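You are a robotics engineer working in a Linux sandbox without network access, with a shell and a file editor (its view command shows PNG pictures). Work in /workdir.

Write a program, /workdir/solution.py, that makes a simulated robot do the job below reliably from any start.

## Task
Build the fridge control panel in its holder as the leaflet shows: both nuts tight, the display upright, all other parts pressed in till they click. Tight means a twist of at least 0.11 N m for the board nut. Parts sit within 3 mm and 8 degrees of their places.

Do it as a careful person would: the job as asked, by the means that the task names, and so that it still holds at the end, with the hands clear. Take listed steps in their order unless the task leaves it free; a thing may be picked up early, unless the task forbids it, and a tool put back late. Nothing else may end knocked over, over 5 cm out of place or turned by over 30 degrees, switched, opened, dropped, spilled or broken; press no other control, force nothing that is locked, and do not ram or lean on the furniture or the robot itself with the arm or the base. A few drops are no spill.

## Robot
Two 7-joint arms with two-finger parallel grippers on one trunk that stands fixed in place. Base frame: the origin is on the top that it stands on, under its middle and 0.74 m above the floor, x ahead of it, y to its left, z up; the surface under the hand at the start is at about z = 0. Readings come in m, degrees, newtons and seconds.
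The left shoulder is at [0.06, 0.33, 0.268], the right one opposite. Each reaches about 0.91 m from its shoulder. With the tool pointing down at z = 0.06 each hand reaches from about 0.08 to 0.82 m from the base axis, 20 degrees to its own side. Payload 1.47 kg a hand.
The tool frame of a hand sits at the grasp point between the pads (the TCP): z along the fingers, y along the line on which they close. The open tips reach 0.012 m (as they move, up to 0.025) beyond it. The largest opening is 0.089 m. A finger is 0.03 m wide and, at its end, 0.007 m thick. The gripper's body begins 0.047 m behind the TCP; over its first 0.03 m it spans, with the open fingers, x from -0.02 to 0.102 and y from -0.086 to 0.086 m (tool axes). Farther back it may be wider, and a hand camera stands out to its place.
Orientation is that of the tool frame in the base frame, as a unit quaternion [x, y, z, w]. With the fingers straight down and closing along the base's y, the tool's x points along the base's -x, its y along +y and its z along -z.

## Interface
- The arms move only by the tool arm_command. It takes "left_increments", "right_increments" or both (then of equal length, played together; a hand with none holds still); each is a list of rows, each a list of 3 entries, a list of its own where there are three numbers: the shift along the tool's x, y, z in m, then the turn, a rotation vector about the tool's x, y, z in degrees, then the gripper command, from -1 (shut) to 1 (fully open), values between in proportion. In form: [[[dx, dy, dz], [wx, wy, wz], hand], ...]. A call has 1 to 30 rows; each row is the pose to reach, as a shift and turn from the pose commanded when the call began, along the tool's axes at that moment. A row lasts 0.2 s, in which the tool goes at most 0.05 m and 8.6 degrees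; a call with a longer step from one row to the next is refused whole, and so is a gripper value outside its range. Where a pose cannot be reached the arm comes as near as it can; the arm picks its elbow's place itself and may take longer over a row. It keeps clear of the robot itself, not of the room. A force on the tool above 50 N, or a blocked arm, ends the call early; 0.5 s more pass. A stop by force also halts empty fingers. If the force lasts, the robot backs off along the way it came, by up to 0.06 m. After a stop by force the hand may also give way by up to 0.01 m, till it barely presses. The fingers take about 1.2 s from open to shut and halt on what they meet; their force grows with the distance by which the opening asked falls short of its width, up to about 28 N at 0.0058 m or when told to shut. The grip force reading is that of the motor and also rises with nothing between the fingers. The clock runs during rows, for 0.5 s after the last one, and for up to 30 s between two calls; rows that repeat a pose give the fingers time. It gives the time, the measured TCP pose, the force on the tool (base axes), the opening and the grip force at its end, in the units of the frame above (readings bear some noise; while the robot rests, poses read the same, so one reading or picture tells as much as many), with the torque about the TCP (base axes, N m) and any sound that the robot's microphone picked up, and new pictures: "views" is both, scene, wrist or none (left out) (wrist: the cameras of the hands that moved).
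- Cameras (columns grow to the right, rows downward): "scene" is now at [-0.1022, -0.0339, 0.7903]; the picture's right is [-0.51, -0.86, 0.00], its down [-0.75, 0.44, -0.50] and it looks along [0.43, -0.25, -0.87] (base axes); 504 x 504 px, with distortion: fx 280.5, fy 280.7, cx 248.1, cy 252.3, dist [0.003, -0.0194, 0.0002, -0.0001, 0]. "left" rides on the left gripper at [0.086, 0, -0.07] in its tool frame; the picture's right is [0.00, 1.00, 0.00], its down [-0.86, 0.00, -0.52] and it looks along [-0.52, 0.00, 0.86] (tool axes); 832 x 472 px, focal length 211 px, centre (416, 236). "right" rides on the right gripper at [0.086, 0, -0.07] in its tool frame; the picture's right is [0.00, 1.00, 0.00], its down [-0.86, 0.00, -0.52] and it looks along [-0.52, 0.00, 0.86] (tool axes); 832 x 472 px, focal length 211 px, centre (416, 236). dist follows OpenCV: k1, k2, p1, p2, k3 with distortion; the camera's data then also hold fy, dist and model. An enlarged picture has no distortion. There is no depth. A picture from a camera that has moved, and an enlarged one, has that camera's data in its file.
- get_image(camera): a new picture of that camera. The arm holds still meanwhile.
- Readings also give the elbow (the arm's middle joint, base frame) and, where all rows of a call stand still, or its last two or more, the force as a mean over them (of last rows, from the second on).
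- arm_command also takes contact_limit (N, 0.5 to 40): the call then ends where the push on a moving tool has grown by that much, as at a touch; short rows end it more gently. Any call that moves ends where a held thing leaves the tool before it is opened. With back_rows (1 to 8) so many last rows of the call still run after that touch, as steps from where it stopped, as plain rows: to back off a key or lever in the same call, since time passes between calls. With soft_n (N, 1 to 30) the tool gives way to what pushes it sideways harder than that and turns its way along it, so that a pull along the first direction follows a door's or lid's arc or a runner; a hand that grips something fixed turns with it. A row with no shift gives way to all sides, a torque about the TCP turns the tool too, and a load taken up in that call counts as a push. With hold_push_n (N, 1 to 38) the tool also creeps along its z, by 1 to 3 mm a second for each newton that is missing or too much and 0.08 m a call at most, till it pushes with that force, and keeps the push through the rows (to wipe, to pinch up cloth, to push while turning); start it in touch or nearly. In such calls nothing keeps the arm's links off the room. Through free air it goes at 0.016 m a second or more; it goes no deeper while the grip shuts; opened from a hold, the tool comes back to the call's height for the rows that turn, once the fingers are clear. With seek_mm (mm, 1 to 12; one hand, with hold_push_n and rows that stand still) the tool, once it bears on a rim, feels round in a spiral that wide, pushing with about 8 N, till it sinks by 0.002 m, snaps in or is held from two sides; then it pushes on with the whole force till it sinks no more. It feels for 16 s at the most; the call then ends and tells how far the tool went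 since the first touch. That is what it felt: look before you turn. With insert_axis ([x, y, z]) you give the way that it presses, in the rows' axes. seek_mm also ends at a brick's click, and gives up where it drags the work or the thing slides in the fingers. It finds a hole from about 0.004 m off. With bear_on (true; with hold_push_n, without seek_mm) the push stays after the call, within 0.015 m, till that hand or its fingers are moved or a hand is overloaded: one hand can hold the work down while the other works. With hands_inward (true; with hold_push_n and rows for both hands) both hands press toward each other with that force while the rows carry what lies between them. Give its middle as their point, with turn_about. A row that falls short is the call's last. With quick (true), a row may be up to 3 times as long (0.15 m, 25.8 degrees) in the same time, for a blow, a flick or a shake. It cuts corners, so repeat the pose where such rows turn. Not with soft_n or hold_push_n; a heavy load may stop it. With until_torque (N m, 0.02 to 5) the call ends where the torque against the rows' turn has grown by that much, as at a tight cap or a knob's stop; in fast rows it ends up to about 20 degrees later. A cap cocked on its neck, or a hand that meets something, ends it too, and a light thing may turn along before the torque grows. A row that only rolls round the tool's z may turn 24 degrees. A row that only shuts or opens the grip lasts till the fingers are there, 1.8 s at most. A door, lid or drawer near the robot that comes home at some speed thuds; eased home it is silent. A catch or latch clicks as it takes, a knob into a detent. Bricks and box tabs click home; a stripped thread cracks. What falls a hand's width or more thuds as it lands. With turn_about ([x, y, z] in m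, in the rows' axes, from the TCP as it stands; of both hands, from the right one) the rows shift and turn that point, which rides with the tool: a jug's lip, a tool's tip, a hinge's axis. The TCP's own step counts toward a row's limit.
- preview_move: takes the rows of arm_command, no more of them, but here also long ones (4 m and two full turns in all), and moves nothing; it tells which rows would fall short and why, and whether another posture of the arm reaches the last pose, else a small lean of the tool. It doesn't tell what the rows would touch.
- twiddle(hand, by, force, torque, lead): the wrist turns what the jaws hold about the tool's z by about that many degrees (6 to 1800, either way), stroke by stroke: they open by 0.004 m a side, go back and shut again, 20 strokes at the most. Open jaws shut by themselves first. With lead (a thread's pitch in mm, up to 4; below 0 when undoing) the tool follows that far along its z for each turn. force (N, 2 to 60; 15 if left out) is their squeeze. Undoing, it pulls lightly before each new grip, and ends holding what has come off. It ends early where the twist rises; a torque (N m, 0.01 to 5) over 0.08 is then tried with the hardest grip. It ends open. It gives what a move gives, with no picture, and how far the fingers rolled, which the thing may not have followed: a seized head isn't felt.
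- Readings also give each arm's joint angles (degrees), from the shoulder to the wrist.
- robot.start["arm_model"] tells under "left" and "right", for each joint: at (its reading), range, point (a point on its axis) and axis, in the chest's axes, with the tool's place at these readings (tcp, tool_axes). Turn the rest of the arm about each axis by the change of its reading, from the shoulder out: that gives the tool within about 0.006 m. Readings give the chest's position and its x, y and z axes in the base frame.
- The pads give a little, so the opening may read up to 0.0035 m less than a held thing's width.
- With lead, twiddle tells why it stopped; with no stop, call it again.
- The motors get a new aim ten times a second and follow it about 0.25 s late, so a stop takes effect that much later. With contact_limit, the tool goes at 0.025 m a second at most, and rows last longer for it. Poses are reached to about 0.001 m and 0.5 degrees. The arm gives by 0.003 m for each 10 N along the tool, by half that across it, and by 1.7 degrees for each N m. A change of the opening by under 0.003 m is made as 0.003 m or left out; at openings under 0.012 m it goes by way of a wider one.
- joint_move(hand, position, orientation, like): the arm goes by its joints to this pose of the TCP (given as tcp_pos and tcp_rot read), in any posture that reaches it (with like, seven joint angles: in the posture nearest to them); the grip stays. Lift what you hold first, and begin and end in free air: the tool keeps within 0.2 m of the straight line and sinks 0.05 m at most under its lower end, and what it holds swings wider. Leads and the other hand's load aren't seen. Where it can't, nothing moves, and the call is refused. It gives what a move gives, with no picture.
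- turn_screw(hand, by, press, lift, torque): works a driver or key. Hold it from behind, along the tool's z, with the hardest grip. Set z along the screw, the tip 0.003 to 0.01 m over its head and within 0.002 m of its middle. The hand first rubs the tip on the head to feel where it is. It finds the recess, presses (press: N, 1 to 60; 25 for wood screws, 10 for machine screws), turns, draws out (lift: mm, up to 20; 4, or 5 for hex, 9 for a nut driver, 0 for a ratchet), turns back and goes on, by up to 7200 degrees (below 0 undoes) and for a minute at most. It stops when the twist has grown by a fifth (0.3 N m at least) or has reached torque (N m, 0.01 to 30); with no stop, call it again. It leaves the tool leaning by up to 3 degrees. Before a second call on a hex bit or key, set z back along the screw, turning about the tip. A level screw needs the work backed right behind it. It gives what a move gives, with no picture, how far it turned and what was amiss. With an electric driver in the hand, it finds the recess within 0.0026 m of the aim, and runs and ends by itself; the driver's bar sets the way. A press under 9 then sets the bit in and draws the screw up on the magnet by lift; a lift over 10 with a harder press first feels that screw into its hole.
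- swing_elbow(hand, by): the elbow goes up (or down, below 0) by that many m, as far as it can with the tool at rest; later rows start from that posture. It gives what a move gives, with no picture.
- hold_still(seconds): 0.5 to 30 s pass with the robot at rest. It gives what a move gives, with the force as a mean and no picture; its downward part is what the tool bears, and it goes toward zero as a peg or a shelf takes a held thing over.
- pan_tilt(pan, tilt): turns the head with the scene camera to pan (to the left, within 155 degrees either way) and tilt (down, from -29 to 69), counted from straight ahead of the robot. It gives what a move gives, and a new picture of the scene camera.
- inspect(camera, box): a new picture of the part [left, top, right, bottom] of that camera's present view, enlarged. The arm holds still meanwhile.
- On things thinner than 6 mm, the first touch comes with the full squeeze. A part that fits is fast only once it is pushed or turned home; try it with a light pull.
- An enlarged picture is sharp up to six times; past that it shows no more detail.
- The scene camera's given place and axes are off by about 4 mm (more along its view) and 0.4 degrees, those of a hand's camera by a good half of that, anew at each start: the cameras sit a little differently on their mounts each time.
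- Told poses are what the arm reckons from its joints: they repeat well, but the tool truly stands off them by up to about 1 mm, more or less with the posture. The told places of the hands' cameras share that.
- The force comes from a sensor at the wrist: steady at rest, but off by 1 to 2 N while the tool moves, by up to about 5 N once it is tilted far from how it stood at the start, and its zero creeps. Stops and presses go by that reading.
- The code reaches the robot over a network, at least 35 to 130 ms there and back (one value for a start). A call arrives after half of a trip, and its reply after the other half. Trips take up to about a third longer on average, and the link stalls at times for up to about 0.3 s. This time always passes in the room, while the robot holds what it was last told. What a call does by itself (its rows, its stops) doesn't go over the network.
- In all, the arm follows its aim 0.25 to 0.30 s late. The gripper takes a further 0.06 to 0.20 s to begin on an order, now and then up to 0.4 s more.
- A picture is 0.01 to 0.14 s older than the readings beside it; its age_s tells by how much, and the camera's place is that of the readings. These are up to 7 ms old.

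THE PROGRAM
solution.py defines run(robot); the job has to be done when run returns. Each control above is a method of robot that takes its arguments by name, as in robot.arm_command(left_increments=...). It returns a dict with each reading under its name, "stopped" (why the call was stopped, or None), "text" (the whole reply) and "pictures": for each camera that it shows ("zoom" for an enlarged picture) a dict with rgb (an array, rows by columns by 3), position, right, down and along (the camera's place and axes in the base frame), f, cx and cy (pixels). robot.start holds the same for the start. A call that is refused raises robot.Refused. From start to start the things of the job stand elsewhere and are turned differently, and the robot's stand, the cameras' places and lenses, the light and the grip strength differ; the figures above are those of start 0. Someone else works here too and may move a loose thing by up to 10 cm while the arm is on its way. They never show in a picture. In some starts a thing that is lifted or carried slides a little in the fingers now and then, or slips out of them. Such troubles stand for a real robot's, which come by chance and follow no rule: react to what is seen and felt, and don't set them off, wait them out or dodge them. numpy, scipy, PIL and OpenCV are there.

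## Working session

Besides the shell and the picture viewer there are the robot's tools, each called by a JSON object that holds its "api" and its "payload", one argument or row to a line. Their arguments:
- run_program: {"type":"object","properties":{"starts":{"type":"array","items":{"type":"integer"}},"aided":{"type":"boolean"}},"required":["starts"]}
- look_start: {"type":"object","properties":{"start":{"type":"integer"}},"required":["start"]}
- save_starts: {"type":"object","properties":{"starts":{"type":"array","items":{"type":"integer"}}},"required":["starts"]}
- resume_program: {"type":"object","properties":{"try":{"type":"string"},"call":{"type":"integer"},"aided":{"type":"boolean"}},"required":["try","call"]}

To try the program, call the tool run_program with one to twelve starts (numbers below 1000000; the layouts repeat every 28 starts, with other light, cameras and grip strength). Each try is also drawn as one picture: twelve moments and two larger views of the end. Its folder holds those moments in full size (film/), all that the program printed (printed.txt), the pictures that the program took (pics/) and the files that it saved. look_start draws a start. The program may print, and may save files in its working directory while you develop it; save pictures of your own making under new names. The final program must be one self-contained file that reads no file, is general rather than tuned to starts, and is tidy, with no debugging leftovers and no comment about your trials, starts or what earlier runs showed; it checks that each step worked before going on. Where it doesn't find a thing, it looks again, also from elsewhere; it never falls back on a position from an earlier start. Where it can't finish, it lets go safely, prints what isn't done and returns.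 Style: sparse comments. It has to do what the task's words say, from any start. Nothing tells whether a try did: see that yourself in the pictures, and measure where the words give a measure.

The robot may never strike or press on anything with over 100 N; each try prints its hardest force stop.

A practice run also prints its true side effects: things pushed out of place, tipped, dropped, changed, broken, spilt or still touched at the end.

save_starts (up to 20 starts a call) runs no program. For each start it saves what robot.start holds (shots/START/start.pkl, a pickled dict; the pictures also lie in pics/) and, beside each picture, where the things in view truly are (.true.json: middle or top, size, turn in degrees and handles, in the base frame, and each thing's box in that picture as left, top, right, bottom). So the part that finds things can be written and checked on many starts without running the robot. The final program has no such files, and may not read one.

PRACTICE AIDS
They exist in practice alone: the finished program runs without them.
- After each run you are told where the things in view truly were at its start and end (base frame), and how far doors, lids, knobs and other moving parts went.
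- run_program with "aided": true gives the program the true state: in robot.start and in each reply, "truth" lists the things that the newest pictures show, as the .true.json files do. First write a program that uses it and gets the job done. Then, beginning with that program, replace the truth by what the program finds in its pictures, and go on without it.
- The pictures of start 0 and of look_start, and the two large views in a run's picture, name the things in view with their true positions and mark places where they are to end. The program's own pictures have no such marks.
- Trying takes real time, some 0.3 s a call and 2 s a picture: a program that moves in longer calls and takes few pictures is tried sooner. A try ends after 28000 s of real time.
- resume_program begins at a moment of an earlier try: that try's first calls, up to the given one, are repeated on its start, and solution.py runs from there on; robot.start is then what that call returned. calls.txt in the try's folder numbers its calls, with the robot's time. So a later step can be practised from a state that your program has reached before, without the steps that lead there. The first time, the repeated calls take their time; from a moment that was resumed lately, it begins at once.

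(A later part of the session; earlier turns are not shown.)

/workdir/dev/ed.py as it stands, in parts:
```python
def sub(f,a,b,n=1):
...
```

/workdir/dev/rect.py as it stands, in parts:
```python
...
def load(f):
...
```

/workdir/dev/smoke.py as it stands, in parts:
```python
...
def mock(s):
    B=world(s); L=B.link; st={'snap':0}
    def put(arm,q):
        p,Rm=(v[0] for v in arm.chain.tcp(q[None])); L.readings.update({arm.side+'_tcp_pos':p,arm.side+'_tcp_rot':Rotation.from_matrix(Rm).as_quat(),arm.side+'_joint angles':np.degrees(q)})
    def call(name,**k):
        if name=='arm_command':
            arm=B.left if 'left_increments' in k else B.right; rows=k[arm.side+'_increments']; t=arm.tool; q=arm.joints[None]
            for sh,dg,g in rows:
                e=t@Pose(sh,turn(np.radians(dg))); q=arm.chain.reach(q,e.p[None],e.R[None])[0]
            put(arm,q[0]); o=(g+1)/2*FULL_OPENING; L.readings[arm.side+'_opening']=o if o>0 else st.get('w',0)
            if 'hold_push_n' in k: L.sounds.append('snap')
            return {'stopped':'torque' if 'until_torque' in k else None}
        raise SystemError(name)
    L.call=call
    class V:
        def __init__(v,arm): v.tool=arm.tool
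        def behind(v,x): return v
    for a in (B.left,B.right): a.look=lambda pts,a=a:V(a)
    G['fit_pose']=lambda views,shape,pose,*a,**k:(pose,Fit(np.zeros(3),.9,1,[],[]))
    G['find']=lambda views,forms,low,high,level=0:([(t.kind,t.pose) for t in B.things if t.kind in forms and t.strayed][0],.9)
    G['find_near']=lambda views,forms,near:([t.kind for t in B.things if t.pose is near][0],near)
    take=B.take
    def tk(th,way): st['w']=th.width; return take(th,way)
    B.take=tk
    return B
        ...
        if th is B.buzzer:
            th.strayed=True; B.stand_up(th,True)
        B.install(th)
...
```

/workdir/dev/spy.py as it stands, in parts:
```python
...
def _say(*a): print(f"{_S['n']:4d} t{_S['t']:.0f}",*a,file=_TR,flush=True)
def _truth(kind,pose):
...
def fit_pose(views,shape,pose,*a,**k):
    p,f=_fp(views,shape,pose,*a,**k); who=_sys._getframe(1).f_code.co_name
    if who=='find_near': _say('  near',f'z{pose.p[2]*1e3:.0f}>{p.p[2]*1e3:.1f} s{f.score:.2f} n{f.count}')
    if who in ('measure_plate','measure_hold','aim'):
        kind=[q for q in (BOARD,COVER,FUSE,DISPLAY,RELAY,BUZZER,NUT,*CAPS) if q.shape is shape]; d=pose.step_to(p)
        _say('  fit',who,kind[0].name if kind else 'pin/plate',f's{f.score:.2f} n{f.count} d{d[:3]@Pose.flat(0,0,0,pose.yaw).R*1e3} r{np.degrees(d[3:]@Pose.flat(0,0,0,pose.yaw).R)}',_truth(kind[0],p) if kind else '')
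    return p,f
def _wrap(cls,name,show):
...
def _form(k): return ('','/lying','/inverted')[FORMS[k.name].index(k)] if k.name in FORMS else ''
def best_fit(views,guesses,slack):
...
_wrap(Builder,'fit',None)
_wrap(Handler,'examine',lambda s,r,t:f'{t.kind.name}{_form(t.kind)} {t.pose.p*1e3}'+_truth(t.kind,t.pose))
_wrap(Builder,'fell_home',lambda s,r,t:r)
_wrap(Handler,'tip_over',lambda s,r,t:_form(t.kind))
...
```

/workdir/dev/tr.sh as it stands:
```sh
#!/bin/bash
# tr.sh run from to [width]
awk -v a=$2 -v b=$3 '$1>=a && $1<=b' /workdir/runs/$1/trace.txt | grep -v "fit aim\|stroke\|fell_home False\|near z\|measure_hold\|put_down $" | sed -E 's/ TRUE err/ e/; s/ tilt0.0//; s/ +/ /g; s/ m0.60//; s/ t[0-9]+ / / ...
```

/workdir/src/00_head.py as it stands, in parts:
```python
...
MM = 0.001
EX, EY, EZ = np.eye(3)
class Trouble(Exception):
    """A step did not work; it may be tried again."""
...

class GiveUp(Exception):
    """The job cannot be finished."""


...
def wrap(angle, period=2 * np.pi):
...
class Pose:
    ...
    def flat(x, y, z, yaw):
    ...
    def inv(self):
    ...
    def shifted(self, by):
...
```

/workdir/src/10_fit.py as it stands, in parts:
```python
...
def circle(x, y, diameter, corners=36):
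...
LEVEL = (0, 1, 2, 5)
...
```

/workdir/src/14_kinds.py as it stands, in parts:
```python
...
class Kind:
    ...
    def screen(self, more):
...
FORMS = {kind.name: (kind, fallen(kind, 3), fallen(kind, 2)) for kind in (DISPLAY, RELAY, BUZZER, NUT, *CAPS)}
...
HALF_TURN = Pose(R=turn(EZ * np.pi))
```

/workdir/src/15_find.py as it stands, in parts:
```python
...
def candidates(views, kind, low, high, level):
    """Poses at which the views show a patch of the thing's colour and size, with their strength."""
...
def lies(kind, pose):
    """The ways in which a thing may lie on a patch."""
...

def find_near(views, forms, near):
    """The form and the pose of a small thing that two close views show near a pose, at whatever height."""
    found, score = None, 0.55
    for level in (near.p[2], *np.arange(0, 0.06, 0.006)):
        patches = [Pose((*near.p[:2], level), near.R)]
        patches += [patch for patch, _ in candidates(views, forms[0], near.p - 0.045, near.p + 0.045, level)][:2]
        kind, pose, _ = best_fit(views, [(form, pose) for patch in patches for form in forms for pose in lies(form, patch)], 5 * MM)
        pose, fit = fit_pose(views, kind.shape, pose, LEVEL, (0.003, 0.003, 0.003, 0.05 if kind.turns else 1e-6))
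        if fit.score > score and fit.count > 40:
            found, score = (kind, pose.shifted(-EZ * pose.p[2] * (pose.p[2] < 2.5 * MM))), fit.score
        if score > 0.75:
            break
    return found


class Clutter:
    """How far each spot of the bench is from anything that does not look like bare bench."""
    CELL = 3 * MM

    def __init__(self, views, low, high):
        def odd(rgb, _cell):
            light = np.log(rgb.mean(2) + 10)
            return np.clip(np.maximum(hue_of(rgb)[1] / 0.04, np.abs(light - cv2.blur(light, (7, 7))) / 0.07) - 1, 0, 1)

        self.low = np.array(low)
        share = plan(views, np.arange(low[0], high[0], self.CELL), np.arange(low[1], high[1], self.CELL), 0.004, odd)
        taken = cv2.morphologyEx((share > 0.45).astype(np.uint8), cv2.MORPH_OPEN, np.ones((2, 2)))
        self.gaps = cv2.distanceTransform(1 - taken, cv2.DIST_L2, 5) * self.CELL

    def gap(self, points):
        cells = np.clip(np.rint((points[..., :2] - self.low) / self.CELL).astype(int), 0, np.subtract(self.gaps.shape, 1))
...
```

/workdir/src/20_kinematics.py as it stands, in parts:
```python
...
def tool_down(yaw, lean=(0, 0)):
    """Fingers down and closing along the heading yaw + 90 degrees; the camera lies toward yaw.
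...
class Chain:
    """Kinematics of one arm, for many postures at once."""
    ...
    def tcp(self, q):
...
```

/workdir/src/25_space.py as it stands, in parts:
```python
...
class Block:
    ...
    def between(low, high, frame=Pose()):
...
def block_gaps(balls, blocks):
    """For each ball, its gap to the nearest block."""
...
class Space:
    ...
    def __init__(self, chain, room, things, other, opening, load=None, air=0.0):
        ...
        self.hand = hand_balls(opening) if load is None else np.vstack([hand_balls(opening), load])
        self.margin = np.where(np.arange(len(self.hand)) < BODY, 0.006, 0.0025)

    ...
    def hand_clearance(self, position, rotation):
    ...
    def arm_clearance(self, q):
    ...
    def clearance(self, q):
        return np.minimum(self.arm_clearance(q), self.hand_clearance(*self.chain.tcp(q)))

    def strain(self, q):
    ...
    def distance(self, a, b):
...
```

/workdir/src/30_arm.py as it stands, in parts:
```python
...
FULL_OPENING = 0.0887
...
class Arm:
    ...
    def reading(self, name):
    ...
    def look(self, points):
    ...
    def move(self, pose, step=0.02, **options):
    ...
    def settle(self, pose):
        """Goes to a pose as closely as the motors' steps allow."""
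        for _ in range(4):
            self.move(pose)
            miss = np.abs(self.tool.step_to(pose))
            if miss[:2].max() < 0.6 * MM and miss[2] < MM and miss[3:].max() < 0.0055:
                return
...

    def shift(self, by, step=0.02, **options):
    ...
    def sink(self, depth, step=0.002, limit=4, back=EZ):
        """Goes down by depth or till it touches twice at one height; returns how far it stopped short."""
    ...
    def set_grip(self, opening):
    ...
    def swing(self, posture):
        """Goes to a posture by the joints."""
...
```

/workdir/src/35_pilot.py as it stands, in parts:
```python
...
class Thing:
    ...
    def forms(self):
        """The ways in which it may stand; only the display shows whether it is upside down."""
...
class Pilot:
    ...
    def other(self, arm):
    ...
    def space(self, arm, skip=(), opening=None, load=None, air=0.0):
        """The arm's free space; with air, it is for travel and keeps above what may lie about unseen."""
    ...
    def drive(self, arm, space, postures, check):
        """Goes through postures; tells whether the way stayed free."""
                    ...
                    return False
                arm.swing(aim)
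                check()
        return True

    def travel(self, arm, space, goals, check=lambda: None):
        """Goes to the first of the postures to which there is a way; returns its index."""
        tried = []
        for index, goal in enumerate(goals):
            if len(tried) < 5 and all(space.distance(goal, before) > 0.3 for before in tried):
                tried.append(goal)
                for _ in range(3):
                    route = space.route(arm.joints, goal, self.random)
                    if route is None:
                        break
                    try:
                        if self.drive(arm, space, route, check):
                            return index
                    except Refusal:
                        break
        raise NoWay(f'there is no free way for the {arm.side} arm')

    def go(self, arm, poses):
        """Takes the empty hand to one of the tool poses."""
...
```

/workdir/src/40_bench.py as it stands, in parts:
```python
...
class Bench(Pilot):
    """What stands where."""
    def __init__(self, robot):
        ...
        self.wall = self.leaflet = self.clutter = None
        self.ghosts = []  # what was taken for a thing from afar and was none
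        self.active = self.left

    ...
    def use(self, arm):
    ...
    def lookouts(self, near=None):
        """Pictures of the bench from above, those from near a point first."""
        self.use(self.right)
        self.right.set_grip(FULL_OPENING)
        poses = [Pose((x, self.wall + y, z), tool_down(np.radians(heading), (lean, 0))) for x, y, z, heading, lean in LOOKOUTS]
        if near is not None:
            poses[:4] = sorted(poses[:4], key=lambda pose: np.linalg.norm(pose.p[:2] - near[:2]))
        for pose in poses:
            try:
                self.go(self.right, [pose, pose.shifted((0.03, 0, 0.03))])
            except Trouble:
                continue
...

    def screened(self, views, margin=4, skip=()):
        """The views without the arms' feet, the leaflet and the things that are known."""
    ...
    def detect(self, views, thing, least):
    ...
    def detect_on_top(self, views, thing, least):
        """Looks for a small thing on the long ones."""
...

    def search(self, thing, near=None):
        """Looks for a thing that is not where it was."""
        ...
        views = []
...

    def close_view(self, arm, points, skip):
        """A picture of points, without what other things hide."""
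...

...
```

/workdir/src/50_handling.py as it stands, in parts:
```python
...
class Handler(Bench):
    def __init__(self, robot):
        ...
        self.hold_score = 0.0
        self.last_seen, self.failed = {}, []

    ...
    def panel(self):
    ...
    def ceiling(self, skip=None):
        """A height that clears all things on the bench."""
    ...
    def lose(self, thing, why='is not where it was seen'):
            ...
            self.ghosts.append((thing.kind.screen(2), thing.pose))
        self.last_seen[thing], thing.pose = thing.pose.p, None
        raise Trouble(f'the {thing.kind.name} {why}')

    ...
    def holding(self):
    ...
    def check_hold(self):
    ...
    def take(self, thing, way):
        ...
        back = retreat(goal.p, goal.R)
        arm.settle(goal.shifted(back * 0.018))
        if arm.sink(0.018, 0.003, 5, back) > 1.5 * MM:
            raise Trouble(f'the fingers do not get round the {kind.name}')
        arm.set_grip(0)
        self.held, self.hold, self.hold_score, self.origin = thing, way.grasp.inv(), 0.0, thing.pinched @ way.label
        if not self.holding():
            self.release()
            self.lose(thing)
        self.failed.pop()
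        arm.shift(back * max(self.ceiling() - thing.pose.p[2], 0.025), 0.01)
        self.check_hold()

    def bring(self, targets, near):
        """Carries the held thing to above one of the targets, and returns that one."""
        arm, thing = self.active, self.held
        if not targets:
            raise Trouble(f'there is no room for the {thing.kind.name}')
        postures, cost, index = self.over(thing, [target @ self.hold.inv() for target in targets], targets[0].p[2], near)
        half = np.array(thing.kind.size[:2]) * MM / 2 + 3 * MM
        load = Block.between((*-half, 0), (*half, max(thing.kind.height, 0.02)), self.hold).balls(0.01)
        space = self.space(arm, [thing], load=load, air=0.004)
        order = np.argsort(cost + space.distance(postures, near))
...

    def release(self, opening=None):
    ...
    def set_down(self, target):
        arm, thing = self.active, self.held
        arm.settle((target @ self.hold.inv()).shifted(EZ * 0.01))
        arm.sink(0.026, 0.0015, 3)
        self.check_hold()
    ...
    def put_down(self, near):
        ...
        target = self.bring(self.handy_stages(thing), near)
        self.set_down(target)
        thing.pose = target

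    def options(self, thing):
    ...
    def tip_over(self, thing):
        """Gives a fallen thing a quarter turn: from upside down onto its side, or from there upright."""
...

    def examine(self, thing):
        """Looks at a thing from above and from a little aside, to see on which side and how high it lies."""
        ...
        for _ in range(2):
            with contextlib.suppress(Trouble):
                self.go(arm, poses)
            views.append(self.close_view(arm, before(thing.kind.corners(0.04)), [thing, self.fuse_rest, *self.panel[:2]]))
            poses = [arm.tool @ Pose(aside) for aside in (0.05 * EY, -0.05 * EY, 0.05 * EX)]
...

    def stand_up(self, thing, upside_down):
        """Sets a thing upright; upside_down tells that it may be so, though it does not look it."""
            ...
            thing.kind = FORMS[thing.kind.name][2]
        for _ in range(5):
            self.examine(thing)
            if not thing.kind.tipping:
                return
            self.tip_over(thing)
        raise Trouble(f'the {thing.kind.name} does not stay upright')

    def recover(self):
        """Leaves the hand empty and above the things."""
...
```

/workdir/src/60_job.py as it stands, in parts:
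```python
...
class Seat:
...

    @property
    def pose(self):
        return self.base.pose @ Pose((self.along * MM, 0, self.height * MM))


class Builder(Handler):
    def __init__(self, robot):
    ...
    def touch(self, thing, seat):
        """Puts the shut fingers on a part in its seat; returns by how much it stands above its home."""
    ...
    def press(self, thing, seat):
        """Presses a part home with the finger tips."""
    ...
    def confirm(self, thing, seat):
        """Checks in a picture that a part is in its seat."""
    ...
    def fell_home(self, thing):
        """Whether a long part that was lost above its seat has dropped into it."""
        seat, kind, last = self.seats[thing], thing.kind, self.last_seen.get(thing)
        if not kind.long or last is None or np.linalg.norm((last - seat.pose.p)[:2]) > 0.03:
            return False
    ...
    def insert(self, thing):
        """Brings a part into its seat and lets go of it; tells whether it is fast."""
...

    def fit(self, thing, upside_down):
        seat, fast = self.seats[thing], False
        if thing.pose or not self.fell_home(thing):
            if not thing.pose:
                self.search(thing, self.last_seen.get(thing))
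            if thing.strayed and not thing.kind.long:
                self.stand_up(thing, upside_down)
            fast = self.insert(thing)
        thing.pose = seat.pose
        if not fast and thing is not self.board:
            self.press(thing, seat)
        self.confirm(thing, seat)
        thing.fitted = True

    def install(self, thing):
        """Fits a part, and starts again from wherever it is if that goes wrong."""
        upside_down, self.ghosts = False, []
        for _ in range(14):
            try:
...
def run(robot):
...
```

```bash
cd /workdir && for x in "20 250 285" "13 1280 1368" "8 1250 1285" "13 1765 1810" "16 1735 1800" "8 940 1153" ; do set -- $x; echo "== $1"; dev/tr.sh 029_start$1 $2 $3; done; grep -h "GAVEUP" runs/029*/trace.txt | cut -c11-80 | tr '\n' ';'
```

```text
== 20
 254 DROPPED nut; 254 R nut is not in the fingers; 284 R nut is nowhere to be seen; 284 GAVEUP the nut is nowhere to be seen; 284 PLAN fuse 1;
== 13
1295 search display/inverted [473 -145 34 ] e[171 45 0 ] tilt0;1300 examine display/inverted [475 -145 18] e[173 45 -15] tilt0;1302 R display is out of reach;1329 search display/inverted [303 -191 28 ] e[1 -0 -6 ] tilt0;1335 examine display/inverted [302 -191 39] e[0 -0 5] tilt0;1338 best sight display/inverted e[-3 -0 5] tilt0;1338 R display gone;1368 R display is nowhere to be seen;1368 GAVEUP the display is nowhere to be seen;1368 PLAN cover 1;
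== 8
1251 sink -0 of 18;1253 take == cover right g0,0,13 o56 lean0;1255 DROPPED cover;1255 R cover is not in the fingers;1268 search cover [480 -324 24] e[-18 0 23] tilt180;1271 R cover is out of reach;1281 search cover [502 -328 1] e[-2 -3 1] tilt180;1284 R cover is out of reach;
== 13
1766 sink 0 of 18;1768 take == green cap right g0,0,13 o14 lean1;1776 DROPPED green cap;1776 R green cap is not in the fingers;1805 R green cap is nowhere to be seen;1805 GAVEUP the green cap is nowhere to be seen;
== 16
1735 push True ((9, 16),);1738 refine orange cap e[0 -2 1 ] tilt0;1738 PLAN blue cap 1;1745 best sight blue cap e[-0 -0 0 ] tilt0;1750 sink 0 of 18;1752 take == blue cap right g0,0,13 o14 lean0;1755 REFUSED joint_move was refused: it found no way there; nothing moved;1756 REFUSED joint_move was refused: it found no way there; nothing moved;1757 REFUSED joint_move was refused: it found no way there; nothing moved;1757 Rre is no free way for the right arm;1758 REFUSED joint_move was refused: it found no way there; nothing moved;1759 REFUSED joint_move was refused: it found no way there; nothing moved;1760 REFUSED joint_move was refused: it found no way there; nothing moved;1761 REFUSED joint_move was refused: it found no way there; nothing moved;1762 REFUSED joint_move was refused: it found no way there; nothing moved;1762 Rre is no free way for the right arm;1763 REFUSED joint_move was refused: it found no way there; nothing moved;1764 REFUSED joint_move was refused: it found no way there; nothing moved;1765 REFUSED joint_move was refused: it found no way there; nothing moved;1766 REFUSED joint_move was refused: it found no way there; nothing moved;1767 REFUSED joint_move was refused: it found no way there; nothing moved;1767 Rre is no free way for the right arm;1768 REFUSED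 joint_move was refused: it found no way there; nothing moved;1769 REFUSED joint_move was refused: it found no way there; nothing moved;1770 REFUSED joint_move was refused: it found no way there; nothing moved;1771 REFUSED joint_move was refused: it found no way there; nothing moved;1772 REFUSED joint_move was refused: it found no way there; nothing moved;1772 Rre is no free way for the right arm;1773 REFUSED joint_move was refused: it found no way there; nothing moved;1774 REFUSED joint_move was refused: it found no way there; nothing moved;1775 REFUSED joint_move was refused: it found no way there; nothing moved;1776 REFUSED joint_move was refused: it found no way there; nothing moved;1777 REFUSED joint_move was refused: it found no way there; nothing moved;1777 Rre is no free way for the right arm;1778 REFUSED joint_move was refused: it found no way there; nothing moved;1779 REFUSED joint_move was refused: it found no way there; nothing moved;1780 REFUSED joint_move was refused: it found no way there; nothing moved;1781 REFUSED joint_move was refused: it found no way there; nothing moved;1782 REFUSED joint_move was refused: it found no way there; nothing moved;1782 Rre is no free way for the right arm;1783 REFUSED joint_move was refused: it found no way there; nothing moved;1784 REFUSED joint_move was refused: it found no way there; nothing moved;1785 REFUSED joint_move was refused: it found no way there; nothing moved;1786 REFUSED joint_move was refused: it found no way there; nothing moved;1787 REFUSED joint_move was refused: it found no way there; nothing moved;1787 Rre is no free way for the right arm;1788 REFUSED joint_move was refused: it found no way there; nothing moved;1789 REFUSED joint_move was refused: it found no way there; nothing moved;1790 REFUSED joint_move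 was refused: it found no way there; nothing moved;1791 REFUSED joint_move was refused: it found no way there; nothing moved;1792 REFUSED joint_move was refused: it found no way there; nothing moved;1792 Rre is no free way for the right arm;1793 REFUSED joint_move was refused: it found no way there; nothing moved;1794 REFUSED joint_move was refused: it found no way there; nothing moved;1795 REFUSED joint_move was refused: it found no way there; nothing moved;1796 REFUSED joint_move was refused: it found no way there; nothing moved;1797 REFUSED joint_move was refused: it found no way there; nothing moved;1797 Rre is no free way for the right arm;1798 REFUSED joint_move was refused: it found no way there; nothing moved;1799 REFUSED joint_move was refused: it found no way there; nothing moved;1800 REFUSED joint_move was refused: it found no way there; nothing moved;
== 8
 944 best sight relay/lying e[-1 -1 0 ] tilt90; 949 sink -0 of 18; 951 take == relay right g-3.5000000000000018,0,13 o19 lean58; 956 sink 4 of 26; 958 tip_over ; 964 examine relay [301 -6 0 ] e[0 -0 0 ] tilt180; 967 best sight relay e[0 0 0 ] tilt180; 969 sink -0 of 18; 971 take == relay right g0,0,13 o19 lean0; 980 sink 5 of 10; 986 sink 6 of 10; 992 sink 6 of 10;1001 sink 5 of 10;1010 sink 4 of 10;1016 sink 0 of 10;1019 push False ((9, 16),);1028 sink 1 of 10;1028 touch -0.9;1033 push False ((12, 20, 28, 37),);1033 R relay does not click;1039 examine relay/inverted [317 -202 28] e[0 -0 -0] tilt180;1042 best sight relay/inverted e[0 -0 -0] tilt180;1044 sink -0 of 18;1046 take == relay right g0,0,13 o19 lean0;1051 sink 16 of 26;1057 best sight relay/inverted e[3 -3 0 ] tilt180;1060 sink -0 of 18;1062 take == relay right g0,0,13 o19 lean58;1069 sink 5 of 26;1071 tip_over /lying;1077 examine relay/lying [250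 -57 0 ] e[-0 -0 0 ] tilt90;1080 best sight relay/lying e[-0 1 0 ] tilt90;1082 sink 0 of 18;1084 take == relay right g0,0,13 o19 lean0;1088 sink 15 of 26;1095 best sight relay/lying e[-1 0 0 ] tilt90;1098 sink -0 of 18;1100 take == relay right g-3.5000000000000018,0,13 o19 lean58;1105 sink 3 of 26;1107 tip_over ;1113 examine relay [311 23 0 ] e[1 0 0 ] tilt0;1116 best sight relay e[1 0 0 ] tilt0;1118 sink -0 of 18;1120 take == relay right g0,0,13 o19 lean0;1134 sink 4 of 10;1137 push False ((9, 16),);1147 sink 3 of 10;1147 touch 1.7;1150 HEARD snap;1151 push True ((12, 20, 28, 37),);1153 refine relay e[0 -0 0 ] tilt0;1153 PLAN display 2;
 GAVEUP the fuse could not be fitted; GAVEUP the relay is nowhere to be seen; GAVEUP the fuse could not be fitted; GAVEUP the buzzer could not be fitted; GAVEUP the display is nowhere to be seen; GAVEUP the green cap is nowhere to be seen; GAVEUP the buzzer could not be fitted; GAVEUP the cover could not be fitted; GAVEUP the blue cap could not be fitted;GAVEUP the nut is nowhere to be seen;GAVEUP the fuse could not be fitted; GAVEUP the cover could not be fitted; GAVEUP the orange cap could not be fitted; GAVEUP the blue cap is nowhere to be seen; GAVEUP the green cap is nowhere to be seen; GAVEUP the fuse could not be fitted; GAVEUP the orange cap could not be fitted; GAVEUP the fuse could not be fitted; GAVEUP the cover could not be fitted; GAVEUP the fuse could not be fitted;
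```

```bash
cd /workdir && cat > /tmp/a.py <<'EOF'
import sys; sys.path.insert(0,'/workdir/dev')
from common import *
L=pickle.load(open('/workdir/runs/029_start16/log.pkl','rb'))
for k in list(range(1746,1759))+[1762]:
    n,a,r=L[k]
    if n=='joint_move': print(k,n,np.round(a['position'],3),np.round(a['like']),'REF' if 'refused' in r else '')
    elif 'right_tcp_pos' in r: print(k,n,np.round(r['right_tcp_pos'],3),np.round(r['right_joint angles']))
print(L[0][2]['arm_model']['right']['range'])
EOF
python /tmp/a.py; grep -c REFUSED runs/02[0-9]*/trace.txt | grep -v ":0"; grep -h "take == nut\|take == board" runs/029_start22/trace.txt | head -2; python - <<'EOF'
import pickle,numpy as np
L=pickle.load(open('/workdir/runs/029_start22/log.pkl','rb'))
for k in list(range(505,510))+list(range(562,567)):
    n,a,r=L[k]
    if 'right_contact_force' in r: print(k,n,np.round(r['right_tcp_pos'],3),r['right_contact_force'],r['right_moment'],[x for x in r if 'mean' in x])
EOF
```

```text
1746 arm_command [ 0.174 -0.435  0.051] [ -2. -12. -33. 162. 166. -28. -97.]
1747 arm_command [ 0.175 -0.435  0.052] [ -2. -12. -34. 162. 166. -29. -98.]
1748 arm_command [ 0.175 -0.436  0.052] [ -2. -12. -33. 162. 166. -29. -97.]
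1749 arm_command [ 0.174 -0.435  0.051] [ -2. -12. -34. 162. 166. -28. -98.]
1750 arm_command [ 0.174 -0.435  0.034] [   0.   -7.  -38.  162.  169.  -24. -103.]
1751 arm_command [ 0.174 -0.435  0.034] [   0.   -7.  -38.  162.  169.  -24. -103.]
1752 arm_command [ 0.174 -0.435  0.108] [ -4. -25. -29. 160. 163. -43. -93.]
1753 joint_move [ 0.235 -0.416  0.097] [  4. -25. -24. 161. 163. -32. -98.] 
1754 joint_move [ 0.357 -0.451  0.122] [   6.  -27.  -14.  166.  115.   -9. -100.] 
1755 joint_move [ 0.393 -0.312  0.12 ] [   7.  -29.   -2.  172.   67.   14. -104.] REF
1756 joint_move [ 0.435 -0.377  0.175] [  -1.  -29.   -1.  165.   91.   10. -107.] REF
1757 joint_move [ 0.439 -0.362  0.168] [ 15. -29. -20. 165.  76.  10. -96.] REF
1758 joint_move [ 0.448 -0.437  0.164] [  -0.  -21.  -10.  160.   83.    7. -119.] REF
1762 joint_move [ 0.437 -0.454  0.164] [  -5.  -22.   -9.  161.   84.    7. -102.] REF
[[-175.0, 175.0], [-116.0, 118.0], [-175.0, 175.0], [-3.0, 181.0], [-175.0, 175.0], [-95.0, 178.0], [-175.0, 175.0]]
runs/020_start56/trace.txt:3
runs/020_start63/trace.txt:24
runs/020_start69/trace.txt:2
runs/020_start75/trace.txt:3
runs/020_start80/trace.txt:73
runs/020_start82/trace.txt:39
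runs/025_start16/trace.txt:1
runs/025_start6/trace.txt:5
runs/027_start20/trace.txt:14
runs/028_start20/trace.txt:5
runs/028_start22/trace.txt:2
runs/029_start16/trace.txt:78
runs/029_start20/trace.txt:5
runs/029_start4/trace.txt:3
  43 t63 take == board right g4,0,13 o30.0 lean0 q[ 29. -34.  33. 171.  27.  42. 128.]
 102 t157 take == nut right g0,0,13 o19.6 lean0 q[143. -26. -34. 163. 158. -41.  84.]
506 arm_command [0.309 0.039 0.044] [0.0, 0.2, -0.1] [-0.02, 0.0, 0.01] []
507 arm_command [0.309 0.039 0.026] [0.1, 0.4, -0.2] [-0.04, 0.02, 0.01] []
508 arm_command [0.311 0.039 0.026] [3.5, 0.7, -0.2] [0.01, -0.04, 0.04] ['left_mean force', 'right_mean force']
509 arm_command [0.309 0.039 0.09 ] [0.0, 0.4, -0.5] [-0.04, 0.0, 0.01] []
562 arm_command [ 0.316 -0.069  0.085] [0.2, 0.4, -0.2] [-0.08, 0.04, 0.0] []
563 arm_command [ 0.316 -0.069  0.066] [0.0, 0.5, -0.2] [-0.09, 0.02, 0.01] []
564 arm_command [ 0.316 -0.07   0.066] [0.3, -0.2, -0.2] [-0.08, -0.01, -0.01] ['left_mean force', 'right_mean force']
565 arm_command [ 0.315 -0.069  0.092] [0.0, 0.1, -2.4] [-0.14, 0.02, 0.0] []
566 joint_move [ 0.315 -0.069  0.093] [0.2, -0.2, -2.2] [-0.12, 0.03, -0.01] []
```

```bash
cd /workdir && cat > /tmp/a.py <<'EOF'
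import sys; sys.path.insert(0,'/workdir/dev')
from common import *
for d in sorted(glob.glob('/workdir/runs/02[5-9]*')):
    if not os.path.exists(d+'/log.pkl'): continue
    L=pickle.load(open(d+'/log.pkl','rb')); cur=None; run=[]
    for k,(n,a,r) in enumerate(L):
        if 'refused' in r: run.append((k,a,r['refused'])); continue
        if run and n!='inspect':
            k0,a0,why=run[0]; s=a0.get('hand','right')
            print(d[-11:],k0,len(run),why[:44],np.round(cur[s+'_tcp_pos'],2),np.round(cur[s+'_joint angles']).astype(int),'->',np.round(a0.get('position',0),2),np.round(a0.get('like',0)).astype(int)); run=[]
        if 'right_tcp_pos' in r: cur=r
    if run: print(d[-11:],'END',len(run),set(w for _,_,w in run),np.round(cur['right_joint angles']), [np.round(a['like']).astype(int).tolist() for _,a,_ in run[::12]])
EOF
python /tmp/a.py | sed -E 's/ +/ /g; s/joint_move was refused: //' | cut -c1-420
```

```text
025_start16 239 1 it found no way there; nothing moved [0.34 0.02 0.09] [ 7 13 33 132 -145 -8 -56] -> [0.34 0.02 0.1 ] [ 2 30 32 115 -145 -35 1]
/025_start6 190 1 it found no way there; nothing moved [ 0.38 -0.42 0.04] [ 71 0 -85 153 -3 33 -32] -> [ 0.38 -0.42 0.05] [ 87 8 -100 152 11 36 58]
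/025_start6 193 1 it found no way there; nothing moved [ 0.37 -0.4 0.04] [ 70 1 -83 152 -1 38 34] -> [ 0.37 -0.4 0.05] [ 91 9 -101 152 12 38 93]
/025_start6 196 3 it found no way there; nothing moved [ 0.57 -0.39 0.13] [ 44 10 -59 137 -82 -2 3] -> [ 0.52 -0.34 0.1 ] [ 32 15 -47 130 -123 -22 -12]
027_start20 207 1 it found no way there; nothing moved [ 0.41 -0.12 0.1 ] [ 18 10 -13 142 -105 -29 -122] -> [ 0.38 -0.1 0.08] [ 13 21 -12 150 -81 -48 -64]
027_start20 242 2 it found no way there; nothing moved [ 0.41 -0.12 0.08] [ 2 21 -5 146 -90 -45 -63] -> [ 0.42 -0.16 0.08] [ 4 11 -5 144 -104 -30 -130]
027_start20 367 1 it found no way there; nothing moved [ 0.41 -0.14 0.1 ] [ 18 8 -16 144 -106 -30 -124] -> [ 0.39 -0.12 0.08] [ 13 20 -15 151 -84 -49 -65]
027_start20 398 2 it found no way there; nothing moved [ 0.4 -0.1 0.08] [ 10 20 -9 148 -84 -44 -63] -> [ 0.41 -0.1 0.08] [ 15 11 -6 144 -96 -25 -128]
027_start20 522 2 it found no way there; nothing moved [ 0.42 -0.14 0.1 ] [ 19 9 -17 143 -106 -31 -125] -> [ 0.39 -0.12 0.08] [ 13 21 -15 149 -85 -49 -64]
027_start20 562 1 it found no way there; nothing moved [ 0.42 -0.14 0.1 ] [ 19 9 -17 143 -106 -30 -124] -> [ 0.39 -0.12 0.08] [ 13 21 -15 150 -84 -50 -65]
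027_start20 705 1 it found no way there; nothing moved [ 0.42 -0.14 0.1 ] [ 19 9 -16 143 -106 -30 -123] -> [ 0.39 -0.12 0.08] [ 13 21 -15 150 -85 -49 -64]
027_start20 747 2 it found no way there; nothing moved [ 0.41 -0.15 0.1 ] [ 18 9 -18 143 -108 -31 -123] -> [ 0.39 -0.13 0.08] [ 14 22 -19 149 -88 -51 -63]
027_start20 801 2 it found no way there; nothing moved [ 0.42 -0.15 0.1 ] [ 18 9 -17 143 -106 -31 -126] -> [ 0.39 -0.13 0.08] [ 14 22 -19 149 -87 -51 -64]
028_start20 111 1 it found no way there; nothing moved [0.16 0.08 0.08] [ 55 16 -6 157 -61 -42 -70] -> [0.18 0.09 0.08] [ 66 9 -12 148 -79 -20 -132]
028_start20 235 3 it found no way there; nothing moved [0.19 0.04 0.08] [ 41 18 -4 156 -74 -44 -68] -> [0.22 0.08 0.08] [ 50 11 -3 143 -92 -22 -126]
028_start20 239 1 it found no way there; nothing moved [0.23 0.05 0.08] [ 37 13 2 146 -93 -29 -54] -> [0.33 0.07 0.08] [ 55 9 -2 139 -80 12 -80]
028_start22 158 2 it found no way there; nothing moved [ 0.29 -0.1 0.13] [ 12 -25 16 164 -113 -13 52] -> [ 0.41 -0.23 0.15] [ 10 -28 7 167 -56 14 73]
029_start16 1755 78 it found no way there; nothing moved [ 0.36 -0.45 0.12] [ 6 -26 -16 164 125 -9 -112] -> [ 0.39 -0.31 0.12] [ 7 -29 -2 172 67 14 -104]
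029_start20 772 1 it found no way there; nothing moved [0.23 0.13 0.07] [ 75 15 6 147 41 -19 45] -> [0.13 0.17 0.14] [ 75 3 3 135 53 26 93]
029_start20 982 1 it found no way there; nothing moved [0.21 0.09 0.15] [ 86 8 -1 166 27 -52 -4] -> [0.23 0.08 0.08] [ 81 6 0 154 49 -15 35]
029_start20 984 2 it found no way there; nothing moved [0.23 0.1 0.11] [ 76 4 2 156 30 -19 34] -> [0.22 0.09 0.1 ] [ 69 0 1 147 32 13 73]
029_start20 987 1 it found no way there; nothing moved [0.26 0.03 0.08] [ 74 -2 -2 157 63 -4 50] -> [0.23 0.01 0.09] [ 72 -8 -5 158 89 11 71]
/029_start4 1156 3 it found no way there; nothing moved [ 0.37 -0.28 0.12] [ -30 -22 22 160 -124 -17 -142] -> [ 0.45 -0.3 0.16] [ -24 -26 25 162 -74 3 -126]
```

```bash
cd /workdir && cat > /tmp/a.py <<'EOF'
import sys; sys.path.insert(0,'/workdir/dev')
from common import *
L=pickle.load(open('/workdir/runs/029_start16/log.pkl','rb'))
A=np.array([a['like'] for n,a,r in L[1755:] if 'refused' in r]); print(np.round(np.percentile(A,[0,25,50,75,100],axis=0)))
print(L[1754][2]['text'][:400])
# all joint moves: refusal rate by features
rows=[]
for d in sorted(glob.glob('/workdir/runs/02[5-9]*')):
    if not os.path.exists(d+'/log.pkl'): continue
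    L=pickle.load(open(d+'/log.pkl','rb')); cur=None; ch=Chain(L[0][2],'right'); prev=False
    for k,(n,a,r) in enumerate(L):
        if n=='joint_move' and a['hand']=='right':
            q0=np.array(cur['right_joint angles']); q1=np.array(a['like']); ref='refused' in r
            if not(ref and prev):
                got=np.array(r['right_joint angles']) if not ref else q1*np.nan
                rows.append((ref,q0,q1,got,np.linalg.norm(np.subtract(cur['right_tcp_pos'],a['position'])),r.get('time',0)-cur['time'],r.get('stopped')))
            prev=ref
        if 'right_tcp_pos' in r: cur=r
ref=np.array([r[0] for r in rows]); q0,q1,got=(np.array([r[i] for r in rows]) for i in (1,2,3)); dist=np.array([r[4] for r in rows])
print(len(rows),ref.sum())
def rate(name,m): print(name,m.sum(),ref[m].sum())
rate('cross',q0[:,5]*q1[:,5]<0); rate('|j6 goal|<15',abs(q1[:,5])<15); rate('|j6 start|<15',abs(q0[:,5])<15); rate('both>15',(abs(q0[:,5])>15)&(abs(q1[:,5])>15))
for lo,hi in((0,.02),(.02,.05),(.05,.1),(.1,.2),(.2,1)): rate(f'dist{lo}',(dist>=lo)&(dist<hi))
for lo,hi in((0,30),(30,60),(60,120),(120,150),(150,180)): rate(f'j5 {lo}',(abs(q1[:,4])>=lo)&(abs(q1[:,4])<hi))
ok=~ref&np.array([r[6] is None for r in rows]); e=np.abs(got-q1)[ok].max(1); print('landing err pct',np.percentile(e,[50,90,99,100]))
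pickle.dump(rows,open('/tmp/jm.pkl','wb'))
EOF
python /tmp/a.py
```

```text
[[  -5.  -29.  -20.  160.   67.    7. -119.]
 [  -0.  -21.  -18.  160.   81.    7. -117.]
 [  -0.  -21.  -10.  160.   83.    7. -102.]
 [   7.  -21.  -10.  160.   83.    7.  -79.]
 [  15.  -21.   -1.  172.   91.   14.  -77.]]
time: 3223.9
left_tcp_pos: [0.3301, 0.3307, 0.4195]
left_tcp_rot: [-0.002, 1.0, 0.002, 0.0]
left_contact_force: [-0.7, 0.0, 0.0]
left_moment: [0.0, -0.1, 0.0]
left_opening: 0.0889
left_gripper_force: 0.1
left_joint angles: [45.9, -43.0, -24.7, 116.3, -17.2, 103.5, -156.5]
left_elbow: [-0.0388, 0.464, 0.515]
right_tcp_pos: [0.3576, -0.4509, 0.1224]
right_tcp_rot: [0.927, -0.215, 0.306, -0.007]
righ
4532 23
cross 93 7
|j6 goal|<15 104 6
|j6 start|<15 101 5
both>15 4346 15
dist0 311 5
dist0.02 635 11
dist0.05 1595 3
dist0.1 1828 4
dist0.2 163 0
j5 0 3867 2
j5 30 335 4
j5 60 179 15
j5 120 58 2
j5 150 93 0
landing err pct [ 1.2869  4.2593 11.6707 25.5453]
```

```bash
cd /workdir && cat > /tmp/a.py <<'EOF'
import sys,re; sys.path.insert(0,'/workdir/dev')
from common import *
W={}
for d in sorted(glob.glob('/workdir/runs/029*')):
    L=pickle.load(open(d+'/log.pkl','rb'))
    for l in open(d+'/trace.txt'):
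        m=re.match(r' *(\d+) t\d+ take == ([a-z ]+?) (right|left)',l)
        if m:
            k=int(m[1]); f=lambda k:L[k][2][m[3]+'_contact_force'][2]
            W.setdefault(m[2][-3:],[]).append(round(f(k-2)-f(k),1))
for k,v in W.items(): print(k,sorted(v)[:3],np.median(v),sorted(v)[-4:])
EOF
python /tmp/a.py; cat dev/logs.py | head -20
```

```text
ard [0.4, 0.4, 0.6] 0.75 [0.9, 0.9, 1.5, 2.7]
nut [-0.1, 0.0, 0.2] 0.45 [0.7, 0.7, 0.8, 1.1]
use [0.0, 0.1, 0.1] 0.2 [0.4, 0.5, 0.6, 2.2]
zer [-0.2, -0.1, -0.1] 0.15000000000000002 [0.5, 0.5, 0.6, 0.8]
lay [-0.1, -0.1, 0.1] 0.3 [0.6, 0.6, 0.6, 0.9]
ver [0.8, 0.9, 0.9] 1.1 [1.3, 1.3, 1.3, 1.4]
cap [-0.2, -0.2, -0.1] 0.2 [0.5, 0.5, 0.6, 0.8]
import pickle,glob,json,numpy as np,os
from PIL import Image
def loadlog(d,rgb=True):
    log=pickle.load(open(d+'/log.pkl','rb'))
    js=sorted(glob.glob(d+'/pics/*.json')); js=[j for j in js if 'true' not in j]
    meta=[(j,json.load(open(j))) for j in js]; used=set()
    last=None
    for n,kw,r in log:
        if 'right_tcp_pos' in r: last=r
        for c,p in r.get('pictures',{}).items():
            for j,m in meta:
                if j not in used and j.endswith('_'+c+'.json') and abs(m.get('age_s',0)-p.get('age_s',0))<1e-6 and ('position' not in m or np.allclose(m['position'],p['position'])):
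                    used.add(j); p['file']=j[:-5]+'.png'; p['reading']=last; p['hand']=kw.get('camera',c)
                    if rgb: p['rgb']=np.asarray(Image.open(p['file']).convert('RGB'))
                    break
    return log
def pics(d,rgb=True):
    return [p for n,kw,r in loadlog(d,rgb) for p in r.get('pictures',{}).values() if 'file' in p]
```

```bash
cd /workdir && cat > /tmp/e3.py <<'EOF'
import sys; sys.path.insert(0,'/workdir/dev')
from ed import *
H='src/50_handling.py'; B='src/40_bench.py'; J='src/60_job.py'; F='src/15_find.py'; P='src/35_pilot.py'; S='src/25_space.py'; A='src/30_arm.py'
sub('src/00_head.py','class GiveUp','''class Stuck(Trouble):
    """A part cannot be lifted, for it is fast in the panel."""


class GiveUp''')
# refused joint moves
sub(S,'''        self.margin = np.where(''','''        self.barred = []  # postures on ways that the robot has refused, and how far to keep from them
        self.margin = np.where(''')
sub(S,'''        return np.minimum(self.arm_clearance(q), self.hand_clearance(*self.chain.tcp(q)))
''','''        gaps = [0.1 * (self.distance(q, posture) - radius) for posture, radius in self.barred]
        return np.min([self.arm_clearance(q), self.hand_clearance(*self.chain.tcp(q)), *gaps], 0)
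''')
between(P,'                arm.swing(aim)','        raise NoWay','''                try:
                    arm.swing(aim)
                except Refusal:
                    space.barred.append(((arm.joints + aim) / 2, 0.4 * space.distance(arm.joints, aim)))
                    return False
                check()
        return True

    def travel(self, arm, space, goals, check=lambda: None):
        """Goes to the first of the postures to which there is a way; returns its index."""
        tried = []
        for index, goal in enumerate(goals):
            if len(tried) < 5 and all(space.distance(goal, before) > 0.3 for before in tried):
                tried.append(goal)
                for _ in range(8):
                    route = space.route(arm.joints, goal, self.random)
                    if route is None:
                        break
                    if self.drive(arm, space, route, check):
                        return index
''')
# force-safe settle
sub(A,'''            self.move(pose)
            miss =''','''            if self.move(pose, contact_limit=12)['stopped']:
                raise Trouble(f'the {self.side} hand has met something')
            miss =''')
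sub(A,'''    @property
    def opening(self):''','''    @property
    def load(self):
        return -self.reading('contact_force')[2]

    @property
    def opening(self):''')
sub(H,'''        arm.settle((target @ self.hold.inv()).shifted(EZ * 0.01))
''','''        with contextlib.suppress(Trouble):
            arm.settle((target @ self.hold.inv()).shifted(EZ * 0.01))
''')
sub(H,'''        self.set_down(target)
        thing.pose = target
''','''        self.set_down(target)
        thing.pose = target.shifted(-EZ * target.p[2] * (target is not self.origin))
''')
between(H,'        arm.settle(goal.shifted(back * 0.018))','    def bring','''        arm.settle(goal.shifted(back * 0.018))
        unloaded, on_panel = arm.load, thing.pose.p[2] > 0.015
        short = arm.sink(0.018, 0.003, 5, back)
        if short > (2.5 if on_panel else 1.5) * MM:
            raise Trouble(f'the fingers do not get round the {kind.name}')
        arm.set_grip(0)
        self.held, self.hold_score, self.origin = thing, 0.0, thing.pinched @ way.label
        self.hold = goal.shifted(back * short).inv() @ self.origin
        if not self.holding():
            self.release()
            self.lose(thing)
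        self.failed.pop()
        lift = max(self.ceiling() - thing.pose.p[2], 0.025)
        arm.shift(back * lift, 0.01)
        if on_panel and arm.load - unloaded > 1.4 + 0.9 * kind.long:
            arm.sink(lift, 0.002, 5, back)
            self.release()
            raise Stuck(f'the {kind.name} holds on to the panel')
        self.check_hold()

''')
sub(H,"        self.last_seen[thing], thing.pose = thing.pose.p, None\n        raise Trouble","        self.last_seen[thing], thing.pose = thing.pose, None\n        raise Trouble")
sub(H,"            self.last_seen[thing], thing.pose = thing.pose.p, None","            self.last_seen[thing], thing.pose = thing.pose, None")
between(H,'    def examine','    def stand_up','')
sub(H,'''        for _ in range(5):
            self.examine(thing)
            if not thing.kind.tipping:
                return
            self.tip_over(thing)
''','''        for _ in range(5):
            if not examined and not self.examine(thing, thing.pose):
                self.lose(thing)
            if not thing.kind.tipping:
                return
            self.tip_over(thing)
            examined = False
''')
sub(H,'def stand_up(self, thing, upside_down):','def stand_up(self, thing, upside_down, examined):')
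between(B,'    def search(','    def close_view','''    def bears(self, thing, foot):
        """Whether there is something at a place on which a thing could lie."""
        blocks = [block for other in self.known([thing]) for block in other.blocks()]
        return foot[2] < 0.015 or block_gaps(np.r_[foot, 0][None], blocks)[0] < 0.008

    def examine(self, thing, near, radius=0.04):
        """Looks round a pose from two places above it; tells whether the thing is there, and notes how it lies."""
        self.use(self.right)
        arm, views = self.right, []
        spot = Pose.flat(*near.p[:2], min(near.p[2], 0.03), 0)
        poses = [Pose(spot.p + EZ * (height + 0.6 * radius), tool_down(yaw)) @ Pose(-EX * (ahead - 0.45 * radius))
                 for height, ahead in ((0.08, 0.085), (0.13, 0.1), (0.13, 0.04)) for yaw in np.arange(8) * np.pi / 4]
        for _ in range(2):
            with contextlib.suppress(Trouble):
                self.go(arm, poses)
            views.append(arm.look(spot(np.c_[circle(0, 0, 2 * radius + 0.03, 8), np.zeros(8)])).behind(self.ghosts))
            poses = [arm.tool @ Pose(aside) for aside in (0.05 * EY, -0.05 * EY, 0.05 * EX)]
        bases = [other for other in self.things if other.kind.long or other in (thing, self.fuse_rest)]
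        found = find_near(self.screened(views, 1, bases), thing.forms, near, radius, lambda foot: self.bears(thing, foot))
        if found:
            thing.kind, thing.pose = found
            if thing.kind.tipping and abs(wrap(thing.pose.yaw - near.yaw)) > np.pi / 2:
                thing.pose = thing.pose @ HALF_TURN
        return bool(found)

    def search(self, thing):
        """Looks for a thing that is not where it was: close round the place where it was lost, then from higher up."""
        near, long = self.last_seen.get(thing), thing.kind.long
        thing.strayed = True
        if near and not long and self.examine(thing, near, 0.09):
            return
        views, dismissed = [], list(self.ghosts)
        for view in self.lookouts(near):
            views.append(view)
            if thing is self.fuse:
                self.detect(views, self.fuse_rest, 0.35)
            least = 0.4 if len(views) < 4 else 0.2 if len(views) < 8 else 0.12
            for _ in range(2 * (len(views) > long)):
                fresh = [view.behind(dismissed + [(self.clutter, Pose())] * (len(views) < 7 and not long)) for view in views]
                self.detect(fresh, thing, least)
                if not thing.pose and not long and len(views) > 3:
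                    self.detect_on_top(fresh, thing, least)
                if not thing.pose:
                    break
                guess, thing.pose = thing.pose, thing.pose if long else None
                if long or self.examine(thing, guess):
                    return
                dismissed.append((thing.kind.screen(4), guess))
        failure, self.ghosts = Trouble if self.ghosts else GiveUp, []
        raise failure(f'the {thing.kind.name} is nowhere to be seen')

''')
sub(B,'np.linalg.norm(pose.p[:2] - near[:2])','np.linalg.norm((pose.p - near.p)[:2])')
sub(B,'''Pictures of the bench from above, those from near a point first."""''','''Pictures of the bench from above, those from near a pose first."""''')
sub(B,'''        self.right.set_grip(FULL_OPENING)
        poses = [Pose((x, self.wall''','''        poses = [Pose((x, self.wall''')
sub(B,'''        for pose in poses:
            try:
                self.go(self.right''','''        for pose in poses:
            self.right.set_grip(FULL_OPENING)
            try:
                self.go(self.right''')
sub(B,"        self.ghosts = []  #","        self.last_seen = {}\n        self.ghosts = []  #")
sub(H,"self.last_seen, self.failed = {}, []","self.failed = []  # tool poses at which a grasp has failed")
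between(F,'def find_near','class Clutter','''def find_near(views, forms, near, radius, bears):
    """The form and the pose of a small thing that two close views show near a pose, at whatever height."""
    patches = [(patch, strength) for level in np.arange(0, 0.06, 0.006)
               for patch, strength in candidates(views, forms[0], near.p - radius, near.p + radius, level) if bears(patch.p)]
    found, worth = None, 0.2
    for patch, strength in [(near, 0.3)] + sorted(patches, key=lambda each: -each[1])[:24]:
        if strength * 0.9 > worth:
            kind, pose, _ = best_fit(views, [(form, pose) for form in forms for pose in lies(form, patch)], 5 * MM)
            pose, fit = fit_pose(views, kind.shape, pose, LEVEL, (0.003, 0.003, 0.003, 0.05 if kind.turns else 1e-6))
            if fit.score > 0.55 and strength * fit.score > worth:
                found, worth = (kind, pose.shifted(-EZ * pose.p[2] * (pose.p[2] < 2.5 * MM))), strength * fit.score
    return found


''')
open('/workdir/'+F,'a').write('''
    def hides(self, _eye, points):
        return self.gap(points) == 0
''')
sub(J,'np.linalg.norm((last - seat.pose.p)[:2])','np.linalg.norm((last.p - seat.pose.p)[:2])')
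between(J,'    def fit(self','    def install','''    def fit(self, thing, upside_down):
        seat, lost, fast = self.seats[thing], not thing.pose, False
        try:
            if not (lost and self.fell_home(thing)):
                if lost:
                    self.search(thing)
                if thing.strayed and not thing.kind.long:
                    self.stand_up(thing, upside_down, lost)
                fast = self.insert(thing)
        except Stuck:
            fast = self.touch(thing, seat) < MM
        thing.pose = seat.pose
        if not fast and thing is not self.board:
            self.press(thing, seat)
        self.confirm(thing, seat)
        thing.fitted = True

''')
# dev
sub('dev/spy.py',"_wrap(Handler,'examine',lambda s,r,t:f'{t.kind.name}{_form(t.kind)} {t.pose.p*1e3}'+_truth(t.kind,t.pose))\n","""_ex=Bench.examine; _EX=[]
def _examine(s,t,near,radius=.04):
    import pickle
    known=[(i,FORMS[o.kind.name].index(o.kind) if o.kind.name in FORMS else 0,o.pose and (o.pose.p,o.pose.R),o.fitted,o.strayed) for i,o in enumerate(s.things)]
    t0=_time.process_time(); r=_ex(s,t,near,radius); _EX.append((_S['n'],s.things.index(t),(near.p,near.R),radius,known)); pickle.dump(_EX,open('ex.pkl','wb'))
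    _say('examine',radius,f'{_time.process_time()-t0:.0f}s',f'{t.kind.name}{_form(t.kind)} {t.pose.p*1e3}'+_truth(t.kind,t.pose) if r else 'NO'+_truth(t.kind,near)); return r
Bench.examine=_examine
def print(*a,file=None,flush=None,_p=print):
    _p(*a,file=file or (_TR if 'again' in str(a[0]) else None),flush=True)
""")
sub('dev/spy.py',"if who=='find_near': _say('  near',f'z{pose.p[2]*1e3:.0f}>{p.p[2]*1e3:.1f} s{f.score:.2f} n{f.count}')\n    ","")
sub('dev/smoke.py',"lambda views,forms,near:","lambda views,forms,near,*a:")
sub('dev/smoke.py',"B.stand_up(th,True)","B.stand_up(th,True,False)")
sub('dev/smoke.py',"def __init__(v,arm): v.tool=arm.tool","def __init__(v,arm): v.tool=arm.tool\n        def __iter__(v): return iter(())")
EOF
python /tmp/e3.py && timeout 500 python dev/smoke.py 1
```

```text
1 done 49
```

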